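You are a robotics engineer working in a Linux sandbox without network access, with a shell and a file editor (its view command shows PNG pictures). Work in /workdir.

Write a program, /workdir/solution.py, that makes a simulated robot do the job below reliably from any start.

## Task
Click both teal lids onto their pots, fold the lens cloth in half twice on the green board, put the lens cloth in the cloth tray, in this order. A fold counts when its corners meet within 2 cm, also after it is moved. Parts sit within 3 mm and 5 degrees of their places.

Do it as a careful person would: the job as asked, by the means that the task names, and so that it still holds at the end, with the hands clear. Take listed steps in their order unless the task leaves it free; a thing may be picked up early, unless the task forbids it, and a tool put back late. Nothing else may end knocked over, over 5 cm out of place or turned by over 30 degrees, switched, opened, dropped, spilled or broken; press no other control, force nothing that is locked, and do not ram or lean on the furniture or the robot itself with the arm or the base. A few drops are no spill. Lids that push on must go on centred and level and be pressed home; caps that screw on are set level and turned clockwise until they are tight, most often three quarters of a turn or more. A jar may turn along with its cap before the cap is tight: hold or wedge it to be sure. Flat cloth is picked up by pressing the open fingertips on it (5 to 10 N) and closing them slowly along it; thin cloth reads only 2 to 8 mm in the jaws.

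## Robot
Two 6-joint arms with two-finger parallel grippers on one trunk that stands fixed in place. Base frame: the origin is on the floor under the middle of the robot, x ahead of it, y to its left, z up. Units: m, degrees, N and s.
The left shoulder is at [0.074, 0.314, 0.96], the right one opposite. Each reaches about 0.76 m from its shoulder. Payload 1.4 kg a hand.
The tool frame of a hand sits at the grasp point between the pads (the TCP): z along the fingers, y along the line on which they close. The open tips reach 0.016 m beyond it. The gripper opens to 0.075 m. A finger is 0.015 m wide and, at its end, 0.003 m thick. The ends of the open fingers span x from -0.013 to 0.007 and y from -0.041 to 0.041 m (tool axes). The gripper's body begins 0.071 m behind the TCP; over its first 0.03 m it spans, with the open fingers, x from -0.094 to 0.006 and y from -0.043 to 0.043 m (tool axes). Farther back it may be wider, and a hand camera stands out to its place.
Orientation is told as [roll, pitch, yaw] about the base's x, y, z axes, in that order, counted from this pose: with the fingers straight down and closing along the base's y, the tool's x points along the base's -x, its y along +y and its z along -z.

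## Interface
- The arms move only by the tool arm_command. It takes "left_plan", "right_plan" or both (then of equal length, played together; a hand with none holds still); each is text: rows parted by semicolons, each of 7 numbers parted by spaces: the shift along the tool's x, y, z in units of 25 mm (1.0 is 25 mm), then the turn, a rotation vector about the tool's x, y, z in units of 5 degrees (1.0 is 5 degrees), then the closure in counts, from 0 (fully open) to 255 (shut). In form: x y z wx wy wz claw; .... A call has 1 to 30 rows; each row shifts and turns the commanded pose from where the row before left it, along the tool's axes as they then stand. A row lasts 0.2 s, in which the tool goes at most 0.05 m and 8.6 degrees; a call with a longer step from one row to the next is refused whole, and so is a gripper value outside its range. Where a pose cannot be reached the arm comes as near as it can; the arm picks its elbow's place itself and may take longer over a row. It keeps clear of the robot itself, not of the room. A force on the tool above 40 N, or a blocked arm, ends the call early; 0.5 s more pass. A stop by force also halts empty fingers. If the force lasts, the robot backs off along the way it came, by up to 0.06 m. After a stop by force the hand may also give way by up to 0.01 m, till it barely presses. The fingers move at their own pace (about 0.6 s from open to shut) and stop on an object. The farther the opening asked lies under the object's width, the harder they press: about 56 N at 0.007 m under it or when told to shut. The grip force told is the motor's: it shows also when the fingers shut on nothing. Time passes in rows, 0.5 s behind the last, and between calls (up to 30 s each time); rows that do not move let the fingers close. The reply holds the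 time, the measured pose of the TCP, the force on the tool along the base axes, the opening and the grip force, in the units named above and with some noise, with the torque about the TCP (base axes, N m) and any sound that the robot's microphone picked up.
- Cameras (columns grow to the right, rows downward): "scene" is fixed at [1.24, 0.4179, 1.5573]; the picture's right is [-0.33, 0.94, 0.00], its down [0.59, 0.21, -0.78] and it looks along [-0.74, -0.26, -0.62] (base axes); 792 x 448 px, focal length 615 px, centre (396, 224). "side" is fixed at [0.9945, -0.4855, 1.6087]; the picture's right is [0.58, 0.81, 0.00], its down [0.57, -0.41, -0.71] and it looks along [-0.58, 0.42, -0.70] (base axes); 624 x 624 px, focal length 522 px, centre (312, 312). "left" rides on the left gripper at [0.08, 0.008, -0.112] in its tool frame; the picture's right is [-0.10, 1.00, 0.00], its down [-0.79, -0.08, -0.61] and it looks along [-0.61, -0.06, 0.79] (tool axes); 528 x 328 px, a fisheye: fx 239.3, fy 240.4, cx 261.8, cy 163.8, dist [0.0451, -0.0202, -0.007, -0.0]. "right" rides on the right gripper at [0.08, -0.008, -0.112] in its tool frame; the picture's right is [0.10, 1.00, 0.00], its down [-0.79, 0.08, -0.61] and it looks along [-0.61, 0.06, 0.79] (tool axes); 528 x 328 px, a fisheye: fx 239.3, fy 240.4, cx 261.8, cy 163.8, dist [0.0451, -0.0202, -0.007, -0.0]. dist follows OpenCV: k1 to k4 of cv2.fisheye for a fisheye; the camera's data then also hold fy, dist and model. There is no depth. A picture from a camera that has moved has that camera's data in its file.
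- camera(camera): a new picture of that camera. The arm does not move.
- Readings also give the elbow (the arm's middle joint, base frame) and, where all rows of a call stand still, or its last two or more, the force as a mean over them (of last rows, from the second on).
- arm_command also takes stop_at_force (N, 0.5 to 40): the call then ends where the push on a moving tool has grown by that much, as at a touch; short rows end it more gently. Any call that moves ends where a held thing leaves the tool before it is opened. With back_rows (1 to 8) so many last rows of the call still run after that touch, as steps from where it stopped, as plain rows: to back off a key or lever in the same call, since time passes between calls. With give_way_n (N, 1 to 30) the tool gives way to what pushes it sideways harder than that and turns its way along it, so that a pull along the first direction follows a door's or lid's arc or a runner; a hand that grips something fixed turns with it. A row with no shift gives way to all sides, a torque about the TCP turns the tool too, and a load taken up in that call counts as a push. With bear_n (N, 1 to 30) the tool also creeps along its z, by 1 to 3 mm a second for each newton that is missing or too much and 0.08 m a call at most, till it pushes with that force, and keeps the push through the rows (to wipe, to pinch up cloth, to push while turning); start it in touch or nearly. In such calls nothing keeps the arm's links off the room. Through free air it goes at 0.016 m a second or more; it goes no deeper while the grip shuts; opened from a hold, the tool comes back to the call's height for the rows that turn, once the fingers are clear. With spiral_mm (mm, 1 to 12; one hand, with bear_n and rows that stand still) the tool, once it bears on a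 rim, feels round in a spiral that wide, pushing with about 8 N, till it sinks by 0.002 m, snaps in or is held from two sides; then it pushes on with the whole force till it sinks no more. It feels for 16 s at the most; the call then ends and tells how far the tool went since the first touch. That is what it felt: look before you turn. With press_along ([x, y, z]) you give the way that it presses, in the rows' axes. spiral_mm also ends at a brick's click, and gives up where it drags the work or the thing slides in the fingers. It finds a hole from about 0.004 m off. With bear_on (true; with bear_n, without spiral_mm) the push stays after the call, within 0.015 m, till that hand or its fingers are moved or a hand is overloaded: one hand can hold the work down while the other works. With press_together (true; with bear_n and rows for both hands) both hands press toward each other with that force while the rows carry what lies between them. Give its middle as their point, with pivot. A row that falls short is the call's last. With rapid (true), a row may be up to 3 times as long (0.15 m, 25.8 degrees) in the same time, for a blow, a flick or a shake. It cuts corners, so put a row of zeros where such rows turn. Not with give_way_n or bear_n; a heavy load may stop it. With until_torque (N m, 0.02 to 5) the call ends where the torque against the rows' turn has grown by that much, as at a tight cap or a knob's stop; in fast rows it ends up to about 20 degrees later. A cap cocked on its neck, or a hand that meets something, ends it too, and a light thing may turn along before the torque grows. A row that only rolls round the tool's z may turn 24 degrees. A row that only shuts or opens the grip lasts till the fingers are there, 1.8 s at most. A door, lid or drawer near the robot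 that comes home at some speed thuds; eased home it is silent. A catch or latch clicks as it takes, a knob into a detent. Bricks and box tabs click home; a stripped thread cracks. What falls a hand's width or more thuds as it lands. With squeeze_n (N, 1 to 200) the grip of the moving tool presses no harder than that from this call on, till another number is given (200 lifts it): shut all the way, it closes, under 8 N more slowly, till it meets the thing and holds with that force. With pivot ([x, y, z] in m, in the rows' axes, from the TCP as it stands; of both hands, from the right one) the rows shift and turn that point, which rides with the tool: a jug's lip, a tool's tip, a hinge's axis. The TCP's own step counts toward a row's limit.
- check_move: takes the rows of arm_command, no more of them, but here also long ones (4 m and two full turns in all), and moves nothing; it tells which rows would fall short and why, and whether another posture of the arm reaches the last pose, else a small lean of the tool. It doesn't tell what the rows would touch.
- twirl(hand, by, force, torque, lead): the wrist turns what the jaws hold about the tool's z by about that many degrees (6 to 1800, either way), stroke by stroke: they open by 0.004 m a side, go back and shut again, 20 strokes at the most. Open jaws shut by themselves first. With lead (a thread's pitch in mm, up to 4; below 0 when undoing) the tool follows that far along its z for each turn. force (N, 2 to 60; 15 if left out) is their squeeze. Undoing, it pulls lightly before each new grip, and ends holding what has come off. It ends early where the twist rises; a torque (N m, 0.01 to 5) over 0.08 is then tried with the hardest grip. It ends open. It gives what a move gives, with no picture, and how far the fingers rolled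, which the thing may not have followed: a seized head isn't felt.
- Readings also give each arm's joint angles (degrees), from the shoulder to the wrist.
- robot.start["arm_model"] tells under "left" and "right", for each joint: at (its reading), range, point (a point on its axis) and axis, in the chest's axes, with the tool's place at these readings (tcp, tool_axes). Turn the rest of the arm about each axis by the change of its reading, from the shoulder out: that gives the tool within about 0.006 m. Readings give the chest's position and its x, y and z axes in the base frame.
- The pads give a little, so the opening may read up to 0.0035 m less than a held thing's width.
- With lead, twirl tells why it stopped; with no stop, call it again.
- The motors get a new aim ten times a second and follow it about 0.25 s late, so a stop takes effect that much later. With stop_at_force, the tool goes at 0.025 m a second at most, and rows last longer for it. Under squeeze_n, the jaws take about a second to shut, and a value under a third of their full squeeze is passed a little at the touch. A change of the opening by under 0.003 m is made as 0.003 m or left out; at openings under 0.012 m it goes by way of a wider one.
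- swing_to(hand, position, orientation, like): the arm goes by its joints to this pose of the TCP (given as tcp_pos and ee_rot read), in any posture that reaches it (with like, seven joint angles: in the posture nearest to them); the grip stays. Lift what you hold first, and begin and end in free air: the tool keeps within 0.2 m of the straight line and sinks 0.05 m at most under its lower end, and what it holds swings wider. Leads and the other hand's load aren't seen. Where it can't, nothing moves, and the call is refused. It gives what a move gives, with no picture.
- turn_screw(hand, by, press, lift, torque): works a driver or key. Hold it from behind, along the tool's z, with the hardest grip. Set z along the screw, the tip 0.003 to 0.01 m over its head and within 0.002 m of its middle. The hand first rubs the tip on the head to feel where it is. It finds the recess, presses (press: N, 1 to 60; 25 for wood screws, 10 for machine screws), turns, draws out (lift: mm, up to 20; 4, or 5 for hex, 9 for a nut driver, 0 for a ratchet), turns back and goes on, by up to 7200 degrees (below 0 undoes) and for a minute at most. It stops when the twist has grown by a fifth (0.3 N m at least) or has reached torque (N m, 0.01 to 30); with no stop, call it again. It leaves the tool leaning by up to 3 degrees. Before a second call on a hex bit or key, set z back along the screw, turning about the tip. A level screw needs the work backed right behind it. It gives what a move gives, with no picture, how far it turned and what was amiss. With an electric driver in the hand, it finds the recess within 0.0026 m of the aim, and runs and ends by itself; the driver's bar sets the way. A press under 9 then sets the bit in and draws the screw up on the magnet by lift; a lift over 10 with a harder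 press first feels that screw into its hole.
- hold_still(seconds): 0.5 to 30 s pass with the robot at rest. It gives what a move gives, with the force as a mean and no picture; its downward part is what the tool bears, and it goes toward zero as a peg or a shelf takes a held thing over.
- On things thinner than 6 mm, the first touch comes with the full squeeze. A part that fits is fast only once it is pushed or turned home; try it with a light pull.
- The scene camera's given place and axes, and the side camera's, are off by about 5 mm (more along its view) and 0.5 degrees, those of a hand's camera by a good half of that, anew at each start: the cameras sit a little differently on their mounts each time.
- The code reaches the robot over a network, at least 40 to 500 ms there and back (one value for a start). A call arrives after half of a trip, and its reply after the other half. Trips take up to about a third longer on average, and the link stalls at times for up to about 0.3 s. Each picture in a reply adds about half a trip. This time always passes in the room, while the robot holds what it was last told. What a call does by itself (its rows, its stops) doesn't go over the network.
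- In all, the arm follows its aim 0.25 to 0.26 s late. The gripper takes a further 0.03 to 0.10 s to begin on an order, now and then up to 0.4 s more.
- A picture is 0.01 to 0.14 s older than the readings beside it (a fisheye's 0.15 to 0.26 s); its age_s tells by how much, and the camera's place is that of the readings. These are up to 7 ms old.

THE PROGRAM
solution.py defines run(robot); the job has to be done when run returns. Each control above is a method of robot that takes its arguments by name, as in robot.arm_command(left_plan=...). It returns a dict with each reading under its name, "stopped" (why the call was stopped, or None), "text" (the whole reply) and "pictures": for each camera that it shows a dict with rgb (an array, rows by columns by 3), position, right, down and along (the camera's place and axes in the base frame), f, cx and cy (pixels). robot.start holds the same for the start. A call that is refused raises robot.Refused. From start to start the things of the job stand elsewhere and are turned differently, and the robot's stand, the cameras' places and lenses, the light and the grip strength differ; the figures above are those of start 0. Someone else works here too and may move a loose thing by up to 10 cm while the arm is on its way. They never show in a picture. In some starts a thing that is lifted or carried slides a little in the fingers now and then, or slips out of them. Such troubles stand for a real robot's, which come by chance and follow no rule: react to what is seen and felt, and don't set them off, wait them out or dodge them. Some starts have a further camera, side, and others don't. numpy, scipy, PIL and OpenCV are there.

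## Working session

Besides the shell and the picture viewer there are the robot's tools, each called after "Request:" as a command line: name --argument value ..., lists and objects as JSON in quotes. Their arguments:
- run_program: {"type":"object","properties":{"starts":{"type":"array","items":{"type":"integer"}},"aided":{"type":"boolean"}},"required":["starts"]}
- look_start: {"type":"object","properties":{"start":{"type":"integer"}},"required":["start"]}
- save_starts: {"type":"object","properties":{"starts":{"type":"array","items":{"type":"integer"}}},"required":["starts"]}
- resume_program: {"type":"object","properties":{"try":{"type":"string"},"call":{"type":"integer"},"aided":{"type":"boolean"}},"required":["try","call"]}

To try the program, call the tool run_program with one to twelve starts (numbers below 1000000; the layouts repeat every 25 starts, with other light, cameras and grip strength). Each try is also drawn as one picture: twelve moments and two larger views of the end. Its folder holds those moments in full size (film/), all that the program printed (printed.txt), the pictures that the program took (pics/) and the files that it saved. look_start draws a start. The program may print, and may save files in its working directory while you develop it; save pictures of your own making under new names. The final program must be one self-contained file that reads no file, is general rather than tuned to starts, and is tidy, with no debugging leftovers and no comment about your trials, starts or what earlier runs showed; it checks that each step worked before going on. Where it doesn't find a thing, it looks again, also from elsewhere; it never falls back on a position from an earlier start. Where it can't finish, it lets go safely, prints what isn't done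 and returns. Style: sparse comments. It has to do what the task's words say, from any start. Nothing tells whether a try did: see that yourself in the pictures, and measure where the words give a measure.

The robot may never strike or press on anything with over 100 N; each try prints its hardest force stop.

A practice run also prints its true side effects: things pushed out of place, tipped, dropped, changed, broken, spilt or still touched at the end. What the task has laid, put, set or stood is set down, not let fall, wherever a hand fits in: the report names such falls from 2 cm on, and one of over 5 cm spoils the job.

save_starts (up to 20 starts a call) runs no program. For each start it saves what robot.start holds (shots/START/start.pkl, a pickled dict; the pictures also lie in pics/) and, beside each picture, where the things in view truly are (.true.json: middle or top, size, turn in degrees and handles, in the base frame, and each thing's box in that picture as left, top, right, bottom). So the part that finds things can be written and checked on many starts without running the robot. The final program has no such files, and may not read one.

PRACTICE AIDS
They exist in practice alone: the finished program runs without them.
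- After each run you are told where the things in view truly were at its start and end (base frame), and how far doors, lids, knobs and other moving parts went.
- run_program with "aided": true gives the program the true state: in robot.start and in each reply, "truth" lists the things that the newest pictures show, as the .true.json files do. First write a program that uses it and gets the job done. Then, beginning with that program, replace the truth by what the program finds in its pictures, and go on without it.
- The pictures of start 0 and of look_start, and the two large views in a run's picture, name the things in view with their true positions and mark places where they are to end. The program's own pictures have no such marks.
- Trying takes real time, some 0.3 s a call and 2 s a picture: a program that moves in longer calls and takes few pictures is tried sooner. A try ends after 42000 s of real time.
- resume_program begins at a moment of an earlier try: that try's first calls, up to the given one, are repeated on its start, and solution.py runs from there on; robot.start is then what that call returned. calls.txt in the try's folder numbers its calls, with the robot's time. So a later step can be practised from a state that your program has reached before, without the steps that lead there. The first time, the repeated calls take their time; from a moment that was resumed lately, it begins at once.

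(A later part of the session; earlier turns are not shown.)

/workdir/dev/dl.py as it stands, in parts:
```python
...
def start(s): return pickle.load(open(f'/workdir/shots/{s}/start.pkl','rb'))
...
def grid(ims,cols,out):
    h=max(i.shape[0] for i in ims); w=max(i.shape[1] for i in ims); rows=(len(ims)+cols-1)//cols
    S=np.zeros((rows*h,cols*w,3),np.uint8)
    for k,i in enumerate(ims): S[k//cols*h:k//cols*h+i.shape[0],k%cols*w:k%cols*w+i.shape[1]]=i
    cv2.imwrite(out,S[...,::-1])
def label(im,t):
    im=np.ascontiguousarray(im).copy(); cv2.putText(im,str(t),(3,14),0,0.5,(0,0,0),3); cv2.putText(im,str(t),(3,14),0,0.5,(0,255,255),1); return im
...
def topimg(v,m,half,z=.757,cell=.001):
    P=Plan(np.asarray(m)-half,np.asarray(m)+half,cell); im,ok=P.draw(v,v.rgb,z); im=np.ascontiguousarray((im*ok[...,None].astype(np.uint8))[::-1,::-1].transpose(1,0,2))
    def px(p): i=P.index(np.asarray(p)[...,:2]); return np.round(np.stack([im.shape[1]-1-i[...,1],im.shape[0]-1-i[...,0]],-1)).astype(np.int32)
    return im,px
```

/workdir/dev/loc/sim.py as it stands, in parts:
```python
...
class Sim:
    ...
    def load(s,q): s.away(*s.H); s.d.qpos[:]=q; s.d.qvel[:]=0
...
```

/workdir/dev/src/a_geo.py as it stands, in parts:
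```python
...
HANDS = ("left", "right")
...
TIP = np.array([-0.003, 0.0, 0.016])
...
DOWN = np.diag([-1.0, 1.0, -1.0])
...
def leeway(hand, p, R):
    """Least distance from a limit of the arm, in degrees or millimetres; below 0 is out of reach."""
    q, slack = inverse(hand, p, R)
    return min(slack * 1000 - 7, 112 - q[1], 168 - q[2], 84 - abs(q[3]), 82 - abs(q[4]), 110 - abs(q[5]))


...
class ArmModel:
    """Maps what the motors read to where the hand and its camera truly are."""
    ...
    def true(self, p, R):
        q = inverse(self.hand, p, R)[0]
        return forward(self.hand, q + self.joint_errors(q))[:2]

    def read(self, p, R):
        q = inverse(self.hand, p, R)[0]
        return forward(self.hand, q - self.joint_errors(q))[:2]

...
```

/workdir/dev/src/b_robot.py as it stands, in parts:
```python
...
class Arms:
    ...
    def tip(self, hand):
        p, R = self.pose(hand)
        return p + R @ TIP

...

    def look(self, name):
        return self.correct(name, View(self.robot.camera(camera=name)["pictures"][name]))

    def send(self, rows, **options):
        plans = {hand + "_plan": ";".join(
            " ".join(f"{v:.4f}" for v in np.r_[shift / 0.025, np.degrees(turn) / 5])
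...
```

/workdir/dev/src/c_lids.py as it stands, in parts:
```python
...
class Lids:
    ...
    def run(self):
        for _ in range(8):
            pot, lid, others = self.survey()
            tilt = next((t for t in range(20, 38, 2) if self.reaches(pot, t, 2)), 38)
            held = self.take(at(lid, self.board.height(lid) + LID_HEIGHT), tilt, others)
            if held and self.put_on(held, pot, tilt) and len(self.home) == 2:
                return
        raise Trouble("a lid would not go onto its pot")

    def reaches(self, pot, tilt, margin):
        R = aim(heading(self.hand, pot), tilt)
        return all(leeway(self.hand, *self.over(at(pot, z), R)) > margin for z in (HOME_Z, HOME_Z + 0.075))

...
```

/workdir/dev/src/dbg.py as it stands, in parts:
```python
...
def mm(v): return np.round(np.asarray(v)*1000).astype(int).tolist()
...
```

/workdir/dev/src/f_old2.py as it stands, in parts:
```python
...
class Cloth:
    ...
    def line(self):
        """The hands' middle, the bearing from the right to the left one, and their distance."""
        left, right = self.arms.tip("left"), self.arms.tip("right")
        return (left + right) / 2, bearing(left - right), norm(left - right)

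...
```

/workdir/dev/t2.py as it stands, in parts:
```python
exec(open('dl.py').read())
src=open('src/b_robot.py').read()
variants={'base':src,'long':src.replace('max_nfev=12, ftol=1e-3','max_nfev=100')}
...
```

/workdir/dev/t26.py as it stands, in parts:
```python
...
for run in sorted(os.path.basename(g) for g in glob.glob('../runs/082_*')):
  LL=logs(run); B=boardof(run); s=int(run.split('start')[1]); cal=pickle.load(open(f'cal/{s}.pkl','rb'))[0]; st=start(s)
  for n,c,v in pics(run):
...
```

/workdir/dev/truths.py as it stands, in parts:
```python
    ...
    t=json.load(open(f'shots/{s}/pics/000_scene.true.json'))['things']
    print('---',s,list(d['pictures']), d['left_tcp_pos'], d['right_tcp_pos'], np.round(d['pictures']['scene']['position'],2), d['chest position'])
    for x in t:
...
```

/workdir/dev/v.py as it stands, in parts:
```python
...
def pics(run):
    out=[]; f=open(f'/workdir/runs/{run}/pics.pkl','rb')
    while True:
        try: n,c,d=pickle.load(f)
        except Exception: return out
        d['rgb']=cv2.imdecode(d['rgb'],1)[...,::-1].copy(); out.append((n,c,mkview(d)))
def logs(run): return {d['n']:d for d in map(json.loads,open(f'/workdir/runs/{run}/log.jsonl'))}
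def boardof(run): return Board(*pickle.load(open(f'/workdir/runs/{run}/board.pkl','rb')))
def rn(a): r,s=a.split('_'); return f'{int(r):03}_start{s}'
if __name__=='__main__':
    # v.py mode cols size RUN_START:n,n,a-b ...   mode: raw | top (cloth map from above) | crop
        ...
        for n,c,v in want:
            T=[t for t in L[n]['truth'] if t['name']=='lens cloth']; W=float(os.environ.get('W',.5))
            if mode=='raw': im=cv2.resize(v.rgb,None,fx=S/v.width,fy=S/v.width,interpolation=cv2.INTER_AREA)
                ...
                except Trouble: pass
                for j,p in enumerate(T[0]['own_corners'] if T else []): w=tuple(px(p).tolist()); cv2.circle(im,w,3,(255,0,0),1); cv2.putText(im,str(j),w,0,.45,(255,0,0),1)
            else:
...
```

```bash
cd /workdir/dev; python3 - <<'E'
import re
def sub(f,a,b,n=1):
    s=open(f).read(); assert a in s,(f,a); open(f,'w').write(s.replace(a,b) if n==0 else s.replace(a,b,n))
sub('src/a_geo.py','slack * 1000 - 7','slack * 1000 - 15')
sub('src/b_robot.py','''    def look(self, name):
        return''','''    def look(self, name):
        if name in HANDS:
            # A picture is older than the readings beside it, so the soft arm has to come to rest first.
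            self.reply = self.robot.hold_still(seconds=0.7)
        return''')
sub('src/c_lids.py','range(20, 38, 2) if self.reaches(pot, t, 2)), 38)','range(20, 40, 2) if self.reaches(pot, t, 4)), 40)')
E
cat > sub.py <<'E'
def sub(f,a,b,n=1):
    f='/workdir/dev/src/'+f; s=open(f).read(); assert a in s,(f,a); open(f,'w').write(s.replace(a,b) if n==0 else s.replace(a,b,n))
E
for s in 0 10 12 20; do echo "== $s"; awk '/lids/{f=1} f' ../runs/082_start$s/notes.txt | cut -c1-210; done
```

```text
== 0
[57] t73 lids [([550, 319, 797], 0), ([551, 239, 797], 0)]
[60] t78 first tip[-129, -227] a91 runs[90, 120] c3:7 [[85, -268], [40, -359], [10, -349], [-125, -223]] open 0.3 top 46
[69] t94    pinch r yaw -106 tilt 0.0 shift [0, -1] off [0, 1, 4] w 0.0016
[73] t108 trail tip[7, 35] a80 runs[72, 62] c1:6 dist376 [[-38, -112], [2, 33], [-29, -148], [-48, -359]] open 0.49 top 38 r:w0.0016
[78] t118    moved right [64, 137]
[79] t118 SLIP the cloth is not where it was [[-38, -112], [2, 33], [-29, -148], [-26, -370]] open 0.51 top 36
[86] t131 first tip[-153, -88] a105 runs[212, 176] c0:117 [[-38, -112], [2, 33], [-29, -148], [-26, -370]] open 0.51 top 36
[95] t152    pinch r yaw -72 tilt 0.0 shift [5, -5] off [0, 0, 5] w 0.0
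[97] t154    moved right [138, 112]
[98] t154 SLIP the cloth is not where it was [[-40, -109], [-17, 30], [-28, -151], [-33, -374]] open 0.51 top 32
[105] t165 first tip[-12, 34] a76 runs[96, 76] c1:6 [[-40, -109], [-17, 30], [-28, -151], [-33, -374]] open 0.51 top 32
[114] t177    pinch r yaw 102 tilt 0.0 shift [-9, 0] off [-1, 0, 6] w 0.0016
[118] t192 trail tip[-88, 66] a80 runs[158, 118] c3:5 dist397 [[-70, -135], [-65, -342], [-55, -128], [-88, 60]] open 0.52 top 40 r:w0.0016
[131] t217    pinch r yaw -68 tilt 0.0 shift [-4, -3] off [1, 1, 5] w 0.0
[140] t230    pinch r yaw -68 tilt 0.0 shift [-8, -8] off [2, 2, 5] w 0.0016
[144] t244 trail tip[-47, 54] a117 runs[94, 58] c1:25 dist311 [[-65, -24], [-23, 58], [-57, -97], [-66, -254]] open 0.38 top 34 r:w0.0018
[146] t248    moved left [35, 3]
[147] t248 SLIP the cloth is not where it was [[-65, -24], [-22, 57], [-57, -97], [-66, -254]] open 0.38 top 34 r:w0.0018
[156] t266 first tip[-161, -49] a98 runs[38, 114] c0:98 [[-66, -25], [-24, 58], [-57, -98], [-66, -250]] open 0.39 top 34
[158] t272    moved right [26, 14]
[159] t272 SLIP the cloth is not where it was [[-66, -25], [-24, 58], [-57, -98], [-66, -250]] open 0.39 top 34
== 10
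[85] t112 lids [([530, 281, 797], 0), ([534, 361, 797], 0)]
[88] t116 first tip[-89, -254] a76 runs[72, 62] c3:5 [[114, -280], [67, -358], [26, -347], [-85, -252]] open 0.24 top 52
[97] t128    pinch r yaw 124 tilt 0.0 shift [2, 4] off [-2, -1, 5] w 0.0018
[101] t145 trail tip[-78, 71] a89 runs[148, 168] c1:4 dist406 [[-43, -70], [-77, 67], [-65, -113], [-46, -353]] open 0.53 top 36 r:w0.0018
[106] t154    moved right [6, 103]
[107] t154 SLIP the cloth is not where it was [[-43, -70], [-77, 67], [-65, -113], [-54, -359]] open 0.54 top 35
[114] t167 first tip[-78, 70] a90 runs[126, 170] c1:4 [[-43, -70], [-77, 67], [-65, -113], [-54, -359]] open 0.54 top 35
[123] t182    pinch r yaw -34 tilt 27.5 shift [4, -4] off [1, 2, 8] w 0.0018
[127] t197 trail tip[39, 35] a83 runs[208, 126] c3:2 dist379 [[-68, -126], [-58, -352], [-38, -130], [38, 34]] open 0.52 top 33 r:w0.0018
[132] t209    moved right [34, 137]
[133] t209 SLIP the cloth is not where it was [[-68, -126], [-63, -375], [-38, -129], [38, 34]] open 0.55 top 30
[140] t221 first tip[-139, -68] a113 runs[96, 204] c0:91 [[-68, -126], [-63, -375], [-38, -129], [38, 34]] open 0.55 top 30
[150] t235    pinch r yaw 24 tilt 0.0 shift [15, 3] off [1, 0, 7] w 0.0018
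[154] t249 trail tip[-77, -22] a87 runs[130, 74] c0:3 dist310 [[-76, -24], [-19, -88], [-46, -359], [-86, -248]] open 0.35 top 35 r:w0.0018
[166] t274    pinch r yaw -66 tilt 0.0 shift [-4, 0] off [3, 1, 5] w 0.0018
[170] t287 trail tip[3, 40] a84 runs[122, 100] c2:49 dist301 [[-21, -270], [-90, -55], [-40, 17], [-103, -67]] open 0.31 top 51 r:w0.0018
[180] t302    pinch l yaw 17 tilt 5.0 shift [15, -4] off [-4, 8, 7] w 0.0018
[186] t317 triangle tip[35, 66] a96 runs[228, 108] c1:0 dist203 [[-102, -218], [35, 65], [-128, 116], [25, -71]] open 0.51 top 27 l:w0.0018
[196] t332    pinch r yaw 67 tilt 30.0 shift [-2, 1] off [-1, 3, 6] w 0.0066
[202] t348 flat area 0.58 across 214 217 tip[52, 84] a103 runs[206, 160] c3:102 tip[71, -131] a93 runs[192, 264] c0:3 [[68, -130], [-177, -102], [-161, 59], [50, -18]] open 0.55 top 31
[203] t348 SLIP the cloth did not spread flat [[68, -130], [-177, -102], [-161, 59], [50, -18]] open 0.55 top 31
== 12
[84] t119 lids [([543, 271, 797], 0), ([559, 193, 797], 0)]
[87] t123 first tip[-129, -266] a88 runs[62, 120] c3:6 [[98, -248], [83, -347], [36, -321], [-125, -262]] open 0.27 top 52
[96] t144    pinch r yaw -101 tilt 0.0 shift [-2, -1] off [1, 0, 4] w 0.002
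[100] t159 trail tip[-93, 52] a103 runs[160, 114] c1:4 dist392 [[-60, -121], [-91, 55], [-71, -67], [-69, -358]] open 0.48 top 43 r:w0.0016
[115] t186 STOP stopped in row 3 (right hand): the held thing left the tool; the commanded pose is now the [0.0]
[115] t186    pinch r yaw -80 tilt 0.0 shift [3, 5] off [-1, 1, 6] w 0.0
[126] t207    pinch r yaw -80 tilt 0.0 shift [-6, -1] off [-3, -1, 6] w 0.0016
[130] t222 trail tip[-39, 90] a84 runs[156, 152] c3:3 dist348 [[-69, -64], [-68, -243], [-61, 14], [-39, 87]] open 0.4 top 36 r:w0.0016
[139] t237    pinch l yaw -64 tilt 12.5 shift [-2, -1] off [-6, -1, 4] w 0.002
[145] t254 triangle tip[56, 21] a91 runs[280, 302] c2:0 dist257 [[-1, -52], [-106, -215], [56, 20], [-167, 185]] open 0.52 top 29 l:w0.002
[154] t269    pinch r yaw 49 tilt 17.5 shift [2, 6] off [1, 2, 6] w 0.002
[160] t286 flat area 0.71 across 259 247 tip[69, 112] a123 runs[122, 204] c0:57 tip[84, -134] a89 runs[230, 320] c1:6 [[34, 68], [85, -128], [-209, -105], [-185, 133]] open 0.72 top 24
[161] t286 SLIP the cloth did not spread flat [[34, 68], [85, -128], [-209, -105], [-185, 133]] open 0.72 top 24
[168] t297 first tip[-232, -113] a75 runs[64, 156] c2:24 [[34, 68], [85, -128], [-209, -105], [-185, 133]] open 0.72 top 24
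[179] t321    pinch r yaw -19 tilt 0.0 shift [7, 8] off [-1, 3, 6] w 0.0027
[183] t334 trail tip[-151, 13] a60 runs[50, 48] c0:10 dist365 [[-141, 13], [-38, -181], [-60, -345], [-39, -145]] open 0.34 top 36 r:w0.0027
[187] t348 trail tip[-69, 8] a92 runs[22, 34] c0:34 dist351 [[-45, 31], [0, -183], [-3, -344], [19, -132]] open 0.33 top 38 r:w0.0027
[192] t358    moved right [33, 21]
[193] t358 SLIP the cloth is not where it was [[-45, 32], [0, -183], [3, -355], [19, -132]] open 0.34 top 38
== 20
[92] t118 lids [([554, 278, 797], 0), ([555, 198, 797], 0)]
[95] t122 first tip[-113, -229] a72 runs[96, 44] c3:1 [[61, -252], [41, -338], [-18, -327], [-112, -229]] open 0.27 top 43
[104] t138    pinch r yaw -117 tilt 0.0 shift [0, -3] off [4, -1, 5] w 0.0018
[108] t152 trail tip[-32, 49] a77 runs[58, 30] c1:2 dist386 [[-63, -115], [-34, 50], [7, -120], [-62, -340]] open 0.37 top 50 r:w0.0018
[113] t162    moved right [-39, -12]
[114] t162 SLIP the cloth is not where it was [[-63, -115], [-34, 50], [7, -120], [-55, -346]] open 0.37 top 49
[121] t173 first tip[-156, -41] a90 runs[236, 46] c0:119 [[-63, -115], [-34, 50], [7, -120], [-55, -346]] open 0.37 top 49
[132] t192    pinch r yaw -80 tilt 0.0 shift [18, -16] off [-4, 1, 6] w 0.0018
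[136] t205 trail tip[53, -75] a65 runs[34, 56] c3:8 dist286 [[-33, -257], [-89, -276], [-107, -73], [46, -71]] open 0.39 top 47 r:w0.0018
[140] t218 trail tip[-31, -61] a45 runs[92, 54] c3:5 dist296 [[-142, -265], [-197, -272], [-194, -127], [-27, -61]] open 0.35 top 40 r:w0.0018
[145] t227    moved right [91, 66]
[146] t227 SLIP the cloth is not where it was [[-142, -265], [-197, -272], [-194, -127], [-27, -62]] open 0.36 top 40
[153] t237 first tip[-227, -126] a68 runs[68, 26] c2:32 [[-142, -265], [-197, -272], [-194, -127], [-27, -62]] open 0.36 top 40
[155] t242    moved right [28, -13]
[156] t242 SLIP the cloth is not where it was [[-142, -265], [-197, -272], [-194, -127], [-27, -62]] open 0.36 top 40
[163] t252 first tip[-163, -81] a117 runs[56, 36] c2:55 [[-142, -265], [-197, -272], [-194, -127], [-27, -62]] open 0.36 top 40
[165] t255    moved right [-53, -66]
[166] t255 SLIP the cloth is not where it was [[-142, -265], [-197, -272], [-194, -127], [-27, -62]] open 0.36 top 40
[173] t265 first tip[-227, -123] a58 runs[68, 28] c2:33 [[-142, -265], [-197, -272], [-194, -127], [-27, -62]] open 0.36 top 40
[175] t270    moved right [33, -14]
[176] t270 SLIP the cloth is not where it was [[-142, -265], [-197, -272], [-194, -127], [-27, -62]] open 0.36 top 40
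[183] t280 first tip[-227, -124] a61 runs[68, 28] c2:33 [[-142, -265], [-197, -272], [-194, -127], [-27, -62]] open 0.36 top 40
[185] t285    moved right [7, -38]
[186] t285 SLIP the cloth is not where it was [[-142, -265], [-197, -272], [-194, -127], [-27, -62]] open 0.36 top 40
[193] t294 first tip[-227, -124] a62 runs[72, 28] c2:32 [[-142, -265], [-197, -272], [-194, -127], [-27, -62]] open 0.36 top 40
[195] t299    moved right [7, -37]
[196] t299 SLIP the cloth is not where it was [[-142, -265], [-197, -272], [-194, -127], [-27, -62]] open 0.36 top 40
[203] t308 first tip[-227, -128] a73 runs[64, 28] c2:33 [[-142, -265], [-197, -272], [-194, -127], [-27, -62]] open 0.36 top 40
[205] t314    moved right [30, -10]
[206] t314 SLIP the cloth is not where it was [[-142, -265], [-197, -272], [-194, -127], [-27, -62]] open 0.36 top 40
```

```bash
cd /workdir/dev; W=.6 python3 v.py top 4 380 82_0:73,78,146,158 82_10:101,106,132 82_20:113 && cp s1.png s2.png && python3 v.py raw 4 380 82_0:73,78,146,158 82_10:101,106,132 82_20:113; python3 -c "
import cv2,numpy as np
a=cv2.imread('s2.png');b=cv2.imread('s1.png');cv2.imwrite('s1.png',np.vstack([a,b]))"
```

```text
(no output)
```

View /workdir/dev/s1.png

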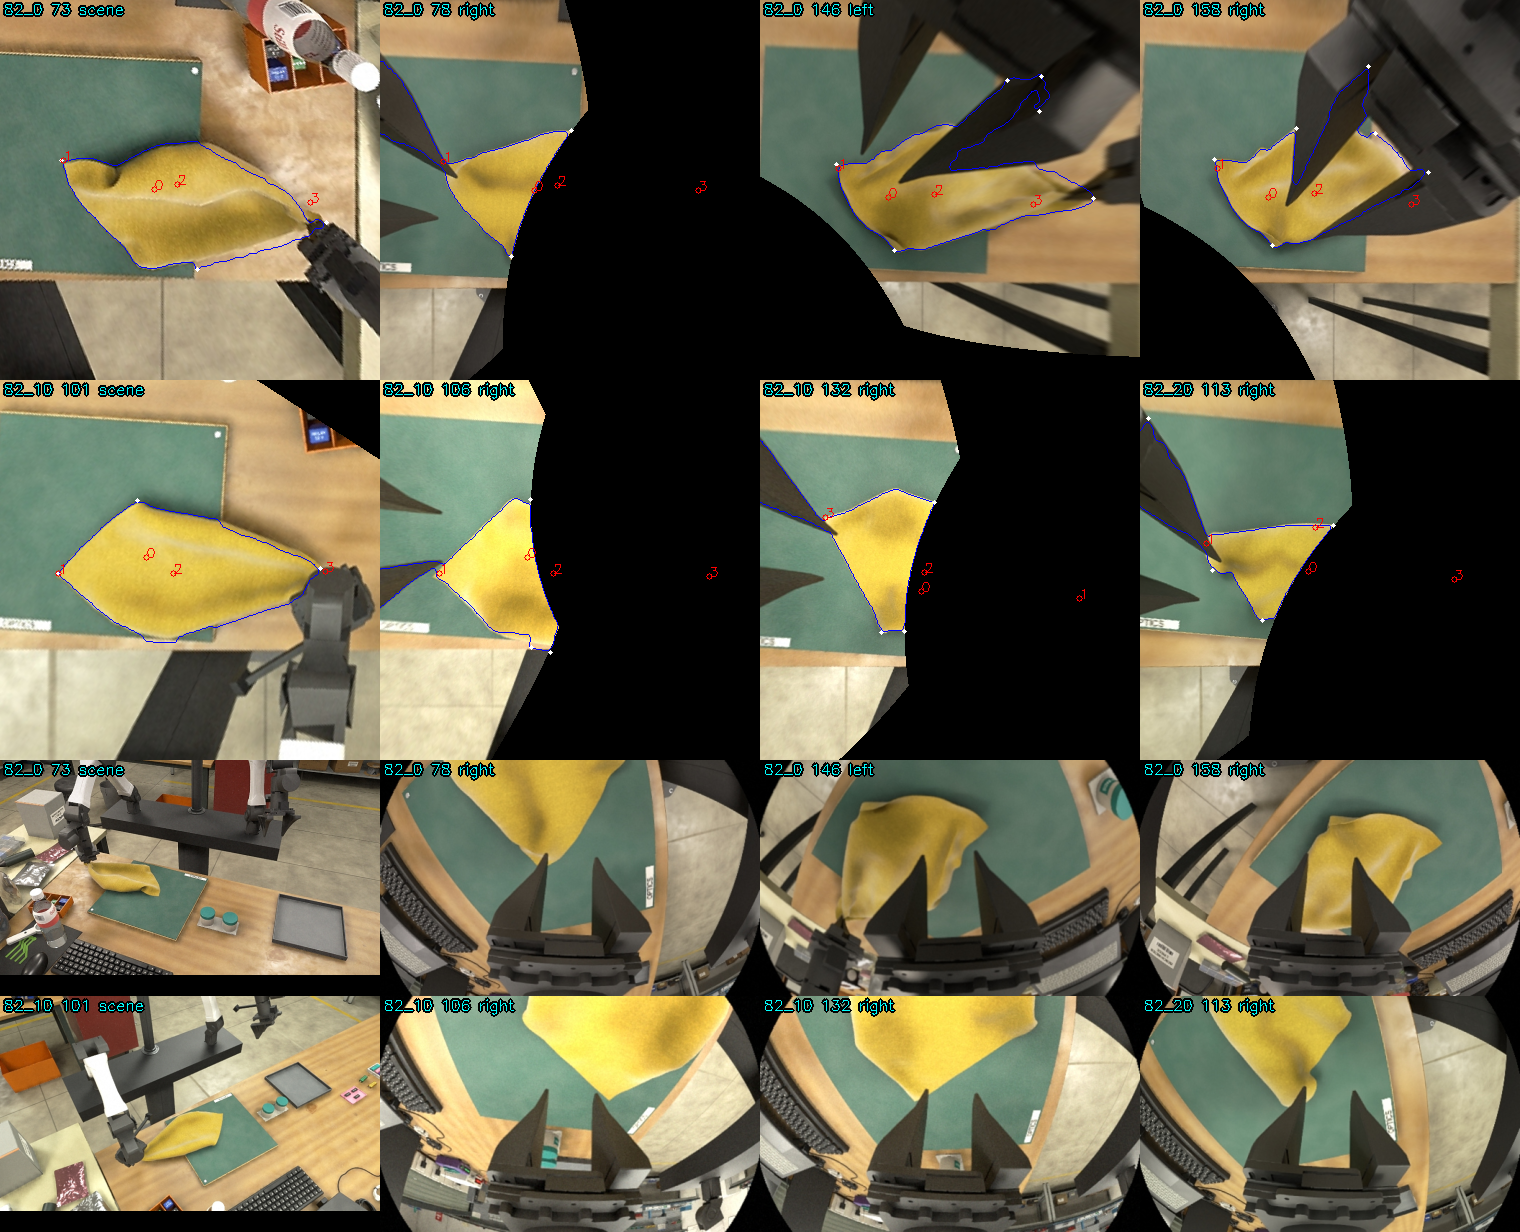

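```bash
cd /workdir/dev; for s in 3 7 15 17 4; do echo "== $s"; awk '/lids/{f=1} f' ../runs/082_start$s/notes.txt | cut -c1-190; done
```

```text
== 3
[86] t132 lids [([504, 243, 797], 0), ([489, 165, 797], 0)]
[89] t137 first tip[-151, -264] a87 runs[88, 54] c3:3 [[47, -264], [31, -368], [-13, -348], [-150, -262]] open 0.25 top 60
[98] t154    pinch r yaw -113 tilt 0.0 shift [0, 2] off [3, 2, 4] w 0.0018
[102] t170 trail tip[-25, 9] a95 runs[56, 42] c1:7 dist348 [[-89, -147], [-18, 10], [3, -121], [-46, -355]] open 0.37 top 42 r:w0.0018
[114] t196 STOP stopped in row 3 (right hand): the held thing left the tool; the commanded pose is now the [0.0]
[114] t196    pinch r yaw 49 tilt 0.0 shift [14, -7] off [3, -2, 5] w 0.0
[123] t214 STOP stopped in row 3 (right hand): the held thing left the tool; the commanded pose is now the [0.0]
[123] t214    pinch r yaw 49 tilt 0.0 shift [13, -10] off [3, -2, 5] w 0.0
[132] t232 STOP stopped in row 3 (right hand): the held thing left the tool; the commanded pose is now the [0.0]
[132] t232    pinch r yaw 49 tilt 0.0 shift [13, -9] off [4, -4, 5] w 0.0
[133] t232 SLIP the cloth would not be pinched up [[-89, -147], [-18, 11], [3, -119], [-34, -364]] open 0.39 top 40
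[140] t246 first tip[-147, -75] a110 runs[210, 72] c0:93 [[-89, -147], [-18, 11], [3, -119], [-34, -364]] open 0.39 top 40
[149] t263    pinch r yaw -81 tilt 0.0 shift [6, -7] off [0, 1, 5] w 0.0009
[153] t278 trail tip[23, -39] a83 runs[136, 98] c3:5 dist307 [[-122, -263], [-114, -244], [-22, -61], [18, -39]] open 0.35 top 30 r:w0.001
[165] t299    pinch r yaw 57 tilt 0.0 shift [3, -4] off [-1, -1, 5] w 0.0
[177] t317    pinch r yaw 57 tilt 0.0 shift [-2, -11] off [-4, 1, 5] w 0.002
[181] t331 trail tip[-180, -11] a122 runs[64, 108] c1:114 dist275 [[-34, 9], [-79, 43], [-61, -145], [-23, -208]] open 0.33 top 34 r:w0.0017
[185] t343 trail tip[69, 0] a127 runs[34, 38] c0:5 dist261 [[71, 5], [12, 41], [27, -153], [44, -228]] open 0.35 top 37 r:w0.0017
[186] t343 SLIP the cloth hangs bunched [[71, 5], [12, 41], [27, -153], [44, -228]] open 0.35 top 37 r:w0.0017
== 7
[79] t106 lids [([589, 200, 797], 0), ([590, 120, 797], 0)]
[82] t110 first tip[-154, -211] a85 runs[84, 58] c3:1 [[37, -213], [21, -320], [-27, -383], [-153, -212]] open 0.31 top 50
[91] t126    pinch r yaw -113 tilt 0.0 shift [1, -1] off [0, 1, 4] w 0.002
[95] t141 trail tip[-88, -362] a63 runs[28, 198] c3:42 dist58 [[-77, -110], [-18, 60], [-30, -74], [-58, -333]] open 0.48 top 35 r:w0.002
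[99] t154 trail tip[32, 56] a101 runs[84, 94] c1:3 dist375 [[-61, -133], [34, 59], [-55, -79], [-49, -331]] open 0.54 top 47 r:w0.002
[103] t167 trail tip[-82, 74] a98 runs[196, 118] c1:4 dist389 [[-129, -106], [-79, 77], [-117, -139], [-113, -332]] open 0.61 top 36 r:w0.002
[117] t194    pinch r yaw -85 tilt 0.0 shift [7, 5] off [-2, 2, 4] w 0.0
[129] t209 STOP stopped in row 3 (right hand): the held thing left the tool; the commanded pose is now the [0.0]
[129] t209    pinch r yaw -85 tilt 0.0 shift [1, 3] off [-3, 1, 4] w 0.0
[139] t226 STOP stopped in row 3 (right hand): the held thing left the tool; the commanded pose is now the [0.0]
[139] t226    pinch r yaw -85 tilt 0.0 shift [-4, 3] off [-1, 2, 4] w 0.0
[140] t226 SLIP the cloth would not be pinched up [[-130, -107], [-97, 77], [-117, -140], [-98, -339]] open 0.61 top 33
[147] t238 first tip[-98, 75] a100 runs[90, 136] c1:2 [[-130, -107], [-97, 77], [-117, -140], [-98, -339]] open 0.61 top 33
[156] t250    pinch r yaw 131 tilt 0.0 shift [0, 4] off [1, 0, 5] w 0.002
[160] t266 trail tip[-66, 70] a80 runs[180, 132] c3:3 dist381 [[-61, -163], [-54, -329], [-61, -110], [-66, 67]] open 0.46 top 49 r:w0.002
[175] t292 STOP stopped in row 3 (right hand): the held thing left the tool; the commanded pose is now the [0.0009]
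[176] t293    pinch r yaw -90 tilt 0.0 shift [-1, 2] off [-6, 0, 4] w 0.0009
[180] t307 trail tip[-79, 69] a78 runs[70, 124] c3:5 dist309 [[-61, -163], [-62, -332], [-61, -109], [-77, 64]] open 0.46 top 43 r:w0.0009
[190] t323    pinch l yaw -51 tilt 30.0 shift [-4, -1] off [1, 0, 5] w 0.002
[196] t338 triangle tip[90, 189] a105 runs[164, 46] c0:3 dist254 [[89, 187], [-26, -13], [82, 190], [-156, 164]] open 0.39 top 37 l:w0.002
[197] t338 SLIP the cloth is out of reach [[89, 187], [-26, -13], [82, 190], [-156, 164]] open 0.39 top 37 l:w0.002
== 15
[76] t102 lids [([601, 142, 797], 0), ([645, 209, 797], 0)]
[79] t107 first tip[-203, -222] a91 runs[64, 70] c3:2 [[24, -247], [-16, -355], [-71, -335], [-202, -222]] open 0.31 top 43
[88] t122    pinch r yaw -101 tilt 0.0 shift [-4, -3] off [1, 1, 4] w 0.0017
[92] t137 trail tip[-5, 12] a64 runs[94, 34] c1:14 dist346 [[-64, -112], [-7, -2], [-22, -119], [-56, -351]] open 0.32 top 41 r:w0.0016
[96] t150 trail tip[-30, 21] a68 runs[110, 34] c1:17 dist360 [[-127, -135], [-24, 37], [-64, -101], [-103, -352]] open 0.38 top 43 r:w0.0016
[100] t163 trail tip[-7, 35] a81 runs[110, 44] c1:5 dist384 [[-149, -140], [-11, 32], [-93, -101], [-133, -348]] open 0.4 top 40 r:w0.0016
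[101] t163 SLIP no corner came within reach [[-149, -140], [-11, 32], [-93, -101], [-133, -348]] open 0.4 top 40 r:w0.0016
[110] t178 first tip[-6, 34] a80 runs[98, 42] c1:5 [[-150, -140], [-10, 31], [-93, -101], [-118, -354]] open 0.41 top 37
[122] t193    pinch r yaw 97 tilt 5.0 shift [-3, 2] off [-1, 0, 5] w 0.0018
[126] t208 trail tip[-78, 72] a78 runs[74, 96] c3:5 dist398 [[-40, -115], [-51, -339], [-124, -155], [-75, 67]] open 0.35 top 44 r:w0.0018
[139] t234    pinch r yaw -91 tilt 0.0 shift [-4, -2] off [-5, 1, 8] w 0.0018
[143] t248 trail tip[-17, 71] a87 runs[112, 74] c1:4 dist323 [[-74, -119], [-19, 68], [-56, -18], [-45, -253]] open 0.34 top 40 r:w0.0018
[153] t265    pinch l yaw -56 tilt 35.0 shift [-1, -7] off [0, -2, 8] w 0.0019
[159] t281 triangle tip[74, -8] a87 runs[238, 300] c2:3 dist272 [[-5, -12], [-150, 171], [71, -8], [-123, -198]] open 0.54 top 34 l:w0.0019
[168] t295    pinch r yaw 48 tilt 25.0 shift [-5, 2] off [-2, 2, 4] w 0.0018
[174] t312 flat area 0.85 across 304 323 tip[90, 160] a98 runs[270, 322] c0:5 tip[72, -162] a94 runs[322, 270] c3:15 [[85, 160], [-149, 156], [-195, -115], [75, -148]] open 0.83 top 26
[185] t333    pinch l yaw -93 tilt 12.5 shift [-4, -4] off [0, 0, 8] w 0.0017
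[185] t333    pinch r yaw 87 tilt 0.0 shift [9, 19] off [0, 1, 4] w 0.0019
[191] t347 half box[160, 319] at[-58, -6] yaw-4 rag6 wx[151, 164] wy[326, 317] pairs [4, -2, 0] [3, -3, -16] span 309 open 0.49 top 18
[193] t351    right box[375, 202] at[53, -2] yaw-3 rag65 wx[77, 76] wy[195, 318]
[194] t351 SLIP the first fold is uneven [[14, 151], [18, 149], [12, -160], [9, -157]] open 0.49 top 18
== 17
[62] t93 lids [([656, 147, 797], 0), ([577, 138, 797], 0)]
[65] t98 first tip[-68, -219] a82 runs[78, 58] c3:5 [[113, -218], [113, -319], [45, -391], [-64, -217]] open 0.3 top 44
[74] t112    pinch r yaw -120 tilt 0.0 shift [-2, 3] off [3, -1, 6] w 0.0018
[78] t128 trail tip[-149, 106] a109 runs[32, 194] c1:3 dist395 [[-86, -66], [-152, 104], [-57, 5], [-72, -287]] open 0.46 top 35 r:w0.0018
[90] t155    pinch r yaw -82 tilt 0.0 shift [-4, 1] off [2, 2, 7] w 0.0
[101] t172 STOP stopped in row 3 (right hand): the held thing left the tool; the commanded pose is now the [0.0]
[101] t172    pinch r yaw -82 tilt 0.0 shift [-2, -1] off [1, 2, 7] w 0.0
[111] t192    pinch r yaw -82 tilt 0.0 shift [0, -1] off [4, 0, 7] w 0.002
[115] t207 trail tip[-87, 151] a92 runs[188, 134] c3:1 dist348 [[-62, 83], [-50, -183], [-48, -86], [-87, 150]] open 0.43 top 32 r:w0.002
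[126] t226    pinch l yaw -33 tilt 27.5 shift [-1, -1] off [1, -1, 6] w 0.002
[132] t243 triangle tip[84, 17] a83 runs[242, 312] c0:2 dist280 [[81, 18], [-95, -223], [-33, -36], [-157, 184]] open 0.62 top 29 l:w0.002
[141] t259    pinch r yaw 42 tilt 27.5 shift [-3, 6] off [1, 1, 7] w 0.002
[147] t277 flat area 0.86 across 313 316 tip[82, 144] a91 runs[306, 320] c2:2 tip[62, -172] a93 runs[324, 274] c1:1 [[-159, -139], [62, -171], [81, 142], [-158, 157]] open 0.83 top 19
[158] t300    pinch l yaw -100 tilt 40.0 shift [-4, -5] off [-3, -2, 5] w 0.002
[158] t300    pinch r yaw 80 tilt 0.0 shift [0, 4] off [1, -1, 6] w 0.0018
[164] t317 half box[160, 319] at[-58, 5] yaw-1 rag4 wx[160, 162] wy[318, 321] pairs [0, -2, 2] [2, -5, 5] span 310 open 0.5 top 12
[166] t320    right box[407, 214] at[67, 19] yaw4 rag59 wx[131, 76] wy[177, 325]
[167] t320 SLIP the first fold is uneven [[14, -148], [15, -153], [20, 158], [20, 160]] open 0.5 top 12
== 4
[67] t78 lids [([493, 250, 797], 0), ([523, 176, 797], 0)]
[70] t82 first tip[-178, -188] a84 runs[102, 164] c3:6 [[23, -294], [-37, -366], [-62, -349], [-173, -186]] open 0.3 top 51
[79] t102    pinch r yaw -109 tilt 0.0 shift [-4, 2] off [2, 1, 3] w 0.002
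[83] t116 trail tip[0, 40] a51 runs[34, 236] c1:6 dist384 [[-78, -105], [1, 34], [-48, -125], [-61, -354]] open 0.45 top 40 r:w0.002
[96] t136    pinch r yaw 65 tilt 0.0 shift [-6, -2] off [-2, -1, 7] w 0.0017
[100] t150 trail tip[-85, 54] a87 runs[132, 140] c3:8 dist310 [[-30, -72], [-64, -299], [-76, -62], [-82, 46]] open 0.42 top 39 r:w0.0017
[110] t164    pinch l yaw -34 tilt 10.0 shift [5, -6] off [3, 1, 8] w 0.0
[122] t179    pinch l yaw -34 tilt 10.0 shift [3, -8] off [0, -2, 9] w 0.0017
[128] t193 triangle tip[37, -45] a92 runs[276, 118] c0:3 dist269 [[34, -44], [-153, -175], [22, -25], [-166, 161]] open 0.42 top 31 l:w0.0017
[137] t206    pinch r yaw 45 tilt 0.0 shift [-6, 2] off [-2, 0, 7] w 0.0017
[143] t223 flat area 0.83 across 285 295 tip[90, 160] a90 runs[274, 294] c2:28 tip[90, -136] a104 runs[296, 288] c1:3 [[-164, -122], [88, -133], [88, 132], [-185, 154]] open 0.78 top 31
[156] t244    pinch l yaw -85 tilt 0.0 shift [17, -15] off [-2, -2, 7] w 0.002
[156] t244    pinch r yaw 95 tilt 0.0 shift [2, 6] off [1, 0, 4] w 0.002
[162] t259 half box[179, 321] at[-21, 14] yaw1 rag9 wx[184, 169] wy[324, 311] pairs [-56, -11, 1] [0, -34, -1] span 290 open 0.52 top 32
[164] t262    right box[168, 329] at[-16, 22] yaw0 rag10 wx[173, 163] wy[345, 313]
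[170] t268    crease gap 15.8 [-1, -1, 1]
[179] t275    crease gap 4.8 [1, 0, 1]
[188] t283    crease gap 2.3 [-1, -1, 1]
[191] t288    crease w 0.0
[200] t296    crease gap 3.5 [0, 0, 2]
[209] t304    crease gap 3.5 [1, 1, 2]
[218] t311    crease gap 1.3 [0, 0, 1]
[221] t317    crease w 0.001
[226] t323 primed pairs [-55, -12, 0] [9, -36, -1] span 268 open 0.45 top 36
[235] t337 straddle [0, -1, 11] pairs [-54, -11, -1] [4, -39, -1] span 262 open 0.44 top 38 r:w0.0031
[237] t342 hang GAP 53 rel [[1, 12], [2, -22], [-16, -5], [14, 14]] open 0.1 top 201 r:w0.0031
[239] t346 laid roll 32 GAP 46 rel [[13, -26], [7, 18], [-21, 1], [2, 7]] open 0.25 top 33 r:w0.0031
[248] t361 quarter box[160, 173] at[-62, -53] yaw7 rag8 wx[160, 155] wy[177, 160] GAP 47 rel [[12, -26], [8, 20], [-21, 0], [2, 6]] open 0.26 top 33
[250] t363    closeup
[252] t368    box[165, 180] at[-52, -63] yaw18 rag11 wx[175, 157] wy[177, 183]
[265] t383 scoop [6, -9, 10] GAP 58 rel [[12, -28], [9, 29], [-22, -2], [1, 1]] open 0.23 top 41 l:w0.0024
[267] t390 hang GAP 60 rel [[-8, 6], [-25, -10], [10, 2], [23, 2]] open 0.09 top 207 l:w0.0024
[269] t393 laid roll 32 GAP 57 rel [[-9, -25], [-21, 30], [0, -17], [30, 11]] open 0.25 top 30 l:w0.0024
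[276] t402 tray box[245, 185] at[-189, -540] yaw-6 rag35 wx[121, 85] wy[0, 123] in tray [-3, -1115] GAP 84 rel [[4, -32], [-30, -11], [7, -3], [18, 46]] open 0.15 top 162
```

```bash
cd /workdir/dev; python3 - <<'E'
exec(open('v.py').read().split("if __name__")[0])
ims=[]
for s,n in ((3,114),(7,117),(12,115),(17,90),(15,139),(4,96),(0,131),(3,165)):
    run=f'082_start{s}'; L=logs(run); P=pics(run); B=boardof(run); st=start(s); cal=pickle.load(open(f'cal/{s}.pkl','rb'))[0]
    M=ArmModel('right',st); M.errors,M.mount=cal['right']; d=L[n]
    R=Rotation.from_euler('xyz',d['right_ee_rot'],degrees=True).as_matrix()@DOWN; p,R=M.true(np.array(d['right_tcp_pos']),R); tip=p+R@TIP
    k,c,v=[q for q in P if q[0]<=n and q[1]=='scene'][-1]
    for v in (v,[q for q in P if q[0]<=n and q[1]=='right'][-1][2]):
        im,px=topimg(v,tip[:2],.14,z=.764,cell=.28/380)
        for sg in (1,-1): cv2.line(im,tuple(px(tip+sg*.02*R[:,1]+.007*R[:,0]).tolist()),tuple(px(tip+sg*.02*R[:,1]-.007*R[:,0]).tolist()),(255,0,255),2)
        T=[t for t in L[k]['truth'] if t['name']=='lens cloth'][0]
        for j,q in enumerate(T['own_corners']): w=tuple(px(q).tolist()); cv2.circle(im,w,3,(255,0,0),1); cv2.putText(im,str(j),w,0,.45,(255,0,0),1)
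        ims.append(label(im,f'{s} {n}'))
    print(s,[ (j,L[j]['right_width'],mm(L[j]['right_tcp_pos'])[2],L[j]['right_force'][2]) for j in range(n-7,n+1) if 'right_width' in L[j]])
grid(ims,4,'s1.png')
E
```

```text
3 [(108, 0.04, 796, 0.1), (109, 0.04, 790, 0.6), (110, 0.04, 780, 3.4), (111, 0.04, 779, 9.5), (112, 0.0068, 779, 9.7), (113, 0.0, 780, 1.9), (114, 0.0, 789, -1.0)]
7 [(110, 0.04, 790, 0.8), (111, 0.04, 778, 2.9), (112, 0.04, 777, 10.5), (113, 0.0064, 778, 0.0), (114, 0.0064, 777, 7.8), (115, 0.0, 777, 7.7), (116, 0.0, 778, -0.3), (117, 0.0, 793, -0.3)]
12 [(108, 0.0406, 791, 1.1), (109, 0.0406, 781, 5.4), (110, 0.0402, 780, 10.2), (111, 0.016, 782, 1.6), (112, 0.016, 780, 6.1), (113, 0.0, 780, 5.9), (114, 0.0, 782, 1.8), (115, 0.0, 797, -0.2)]
17 [(84, 0.0405, 793, 0.5), (85, 0.0405, 787, 1.1), (86, 0.0405, 778, 3.3), (87, 0.04, 777, 8.7), (88, 0.0, 777, 8.3), (89, 0.0, 779, 1.1), (90, 0.0, 785, -0.9)]
15 [(132, 0.0396, 795, 0.2), (133, 0.0396, 789, -0.1), (134, 0.0396, 789, -0.6), (135, 0.0396, 780, -0.3), (136, 0.0396, 777, 6.8), (137, 0.0071, 777, 7.4), (138, 0.0018, 782, 3.6), (139, 0.0018, 790, -0.2)]
4 [(89, 0.0401, 791, -0.1), (90, 0.0401, 790, -0.5), (91, 0.0401, 790, -0.2), (92, 0.0401, 781, 2.4), (93, 0.0401, 779, 8.5), (94, 0.0017, 779, 6.8), (95, 0.0017, 781, 1.2), (96, 0.0017, 790, 0.3)]
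0 [(124, 0.0403, 796, 0.7), (125, 0.0403, 792, -0.4), (126, 0.0403, 792, 0.6), (127, 0.0403, 780, 5.8), (128, 0.0403, 779, 8.0), (129, 0.0, 779, 8.1), (130, 0.0, 781, 1.7), (131, 0.0, 791, -0.3)]
3 [(159, 0.0399, 795, 0.3), (160, 0.0399, 789, -0.1), (161, 0.0399, 779, 5.5), (162, 0.0399, 779, 7.9), (163, 0.0, 779, 9.0), (164, 0.0, 779, 3.2), (165, 0.0, 791, -1.2)]
```

View /workdir/dev/s1.png

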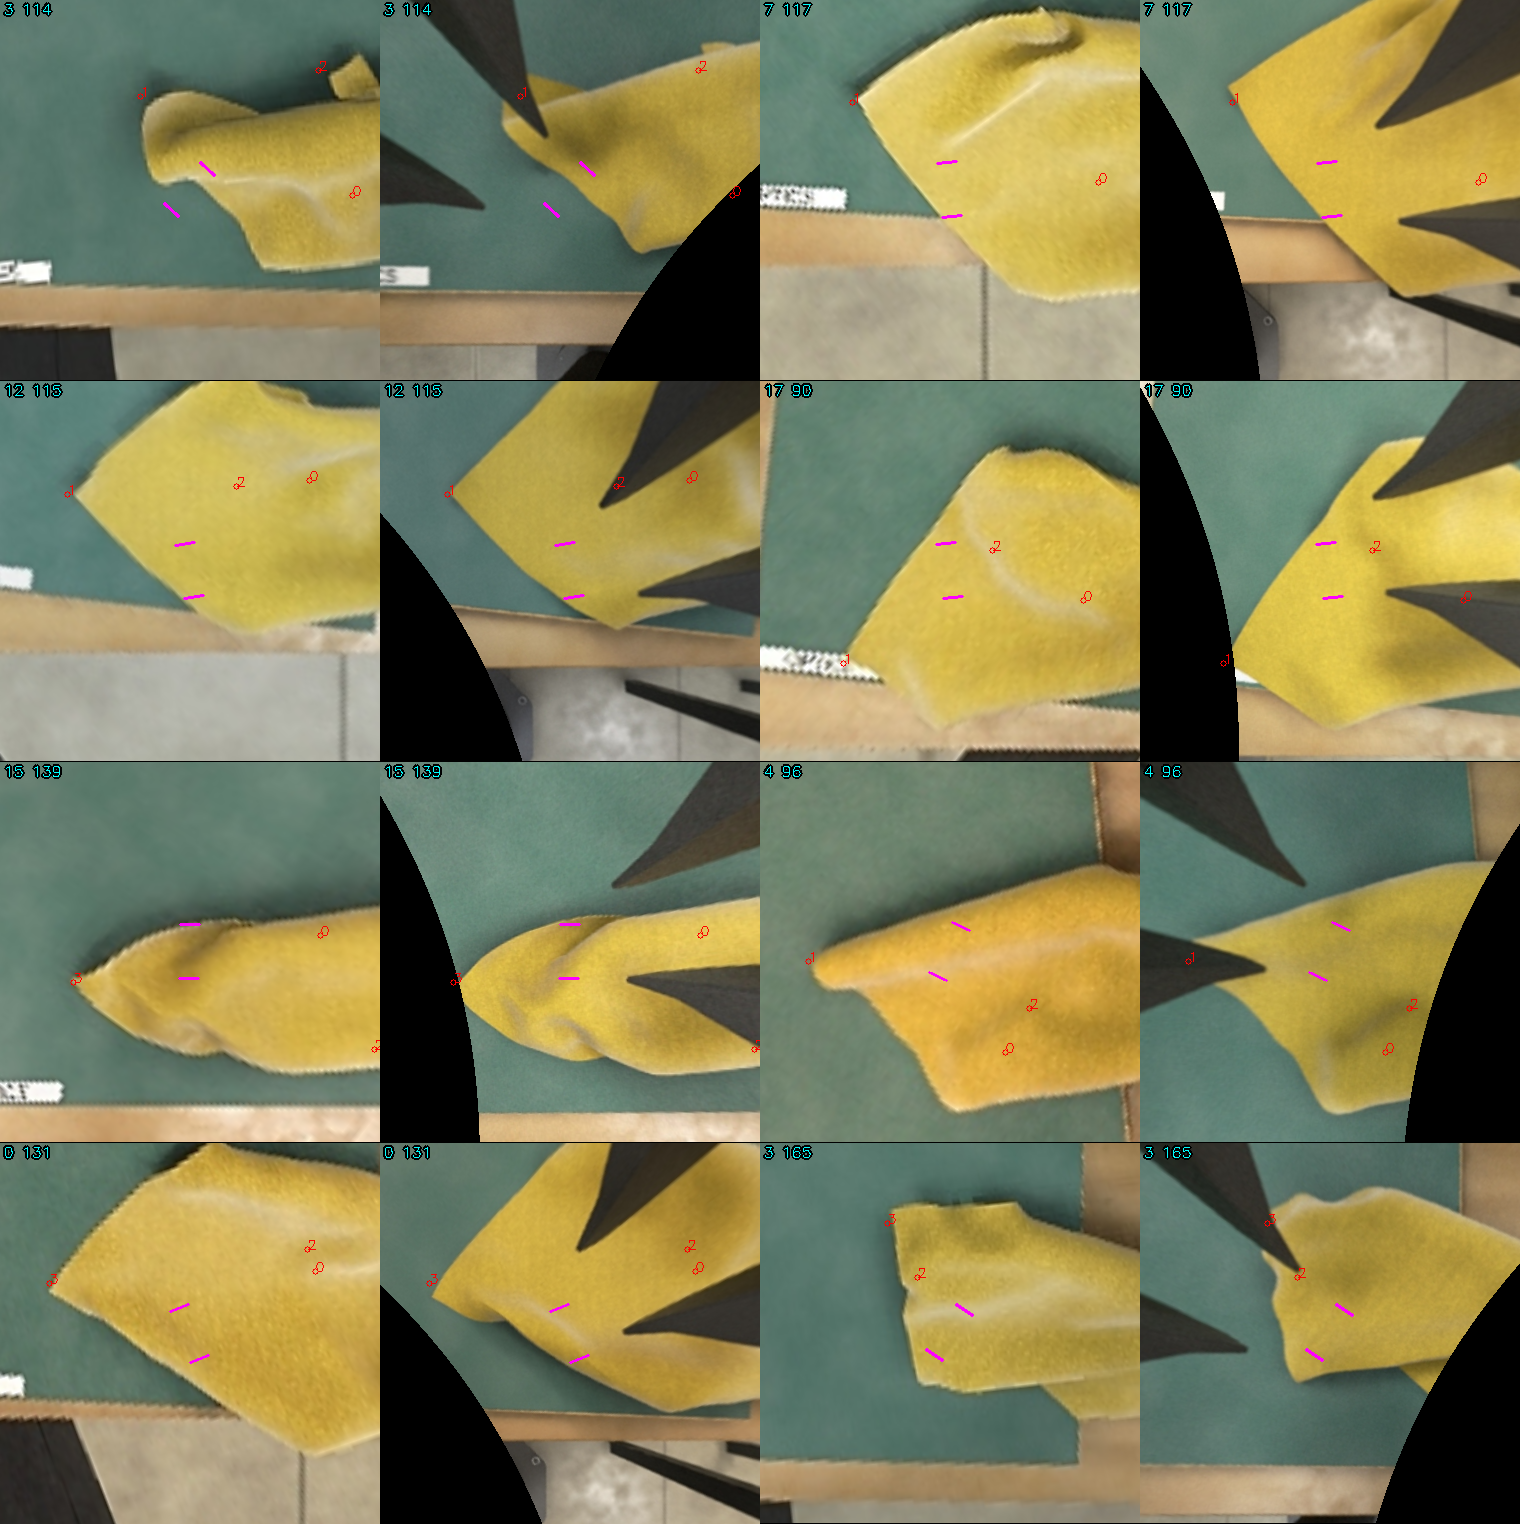

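```bash
cd /workdir/dev; python3 v.py raw 3 520 82_4:237,239,247,265,267,269,274,276,162; python3 - <<'E'
exec(open('v.py').read().split("if __name__")[0])
L=logs('082_start4')
for n in range(266,277): print(n,L[n]['call'],L[n].get('left_tcp_pos'),L[n].get('left_width'),L[n]['stopped'],[ (t['name'],mm(t['centre'])) for t in L[n]['truth'] if t['name'] in('cloth tray','lens cloth')])
E
```

```text
266 arm_command [0.3767, 0.2508, 0.9613] 0.0024 None [('lens cloth', [367, 257, 885]), ('cloth tray', [385, 450, 760])]
267 camera None None None [('lens cloth', [367, 256, 885]), ('cloth tray', [385, 450, 760])]
268 arm_command [0.3838, 0.5018, 0.7807] 0.0024 None [('lens cloth', [370, 435, 762]), ('cloth tray', [385, 450, 760])]
269 camera None None None [('lens cloth', [370, 435, 762]), ('cloth tray', [385, 450, 760])]
270 arm_command [0.3838, 0.5013, 0.7794] 0.0122 None [('lens cloth', [370, 434, 762]), ('cloth tray', [385, 450, 760])]
271 arm_command [0.3779, 0.5244, 0.8021] 0.0122 None [('lens cloth', [369, 453, 765]), ('cloth tray', [385, 450, 760])]
272 arm_command [0.3791, 0.5249, 0.8614] 0.0122 None [('lens cloth', [370, 488, 789]), ('cloth tray', [385, 450, 760])]
273 arm_command [0.2737, 0.4055, 0.9951] 0.0122 None [('lens cloth', [283, 411, 860]), ('cloth tray', [385, 450, 760])]
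274 camera None None None [('lens cloth', [283, 411, 860]), ('cloth tray', [385, 450, 760])]
275 arm_command [0.2883, 0.4592, 0.9265] 0.0122 None [('lens cloth', [275, 431, 809]), ('cloth tray', [385, 450, 760])]
276 camera None None None [('lens cloth', [275, 431, 809]), ('cloth tray', [385, 450, 760])]
```

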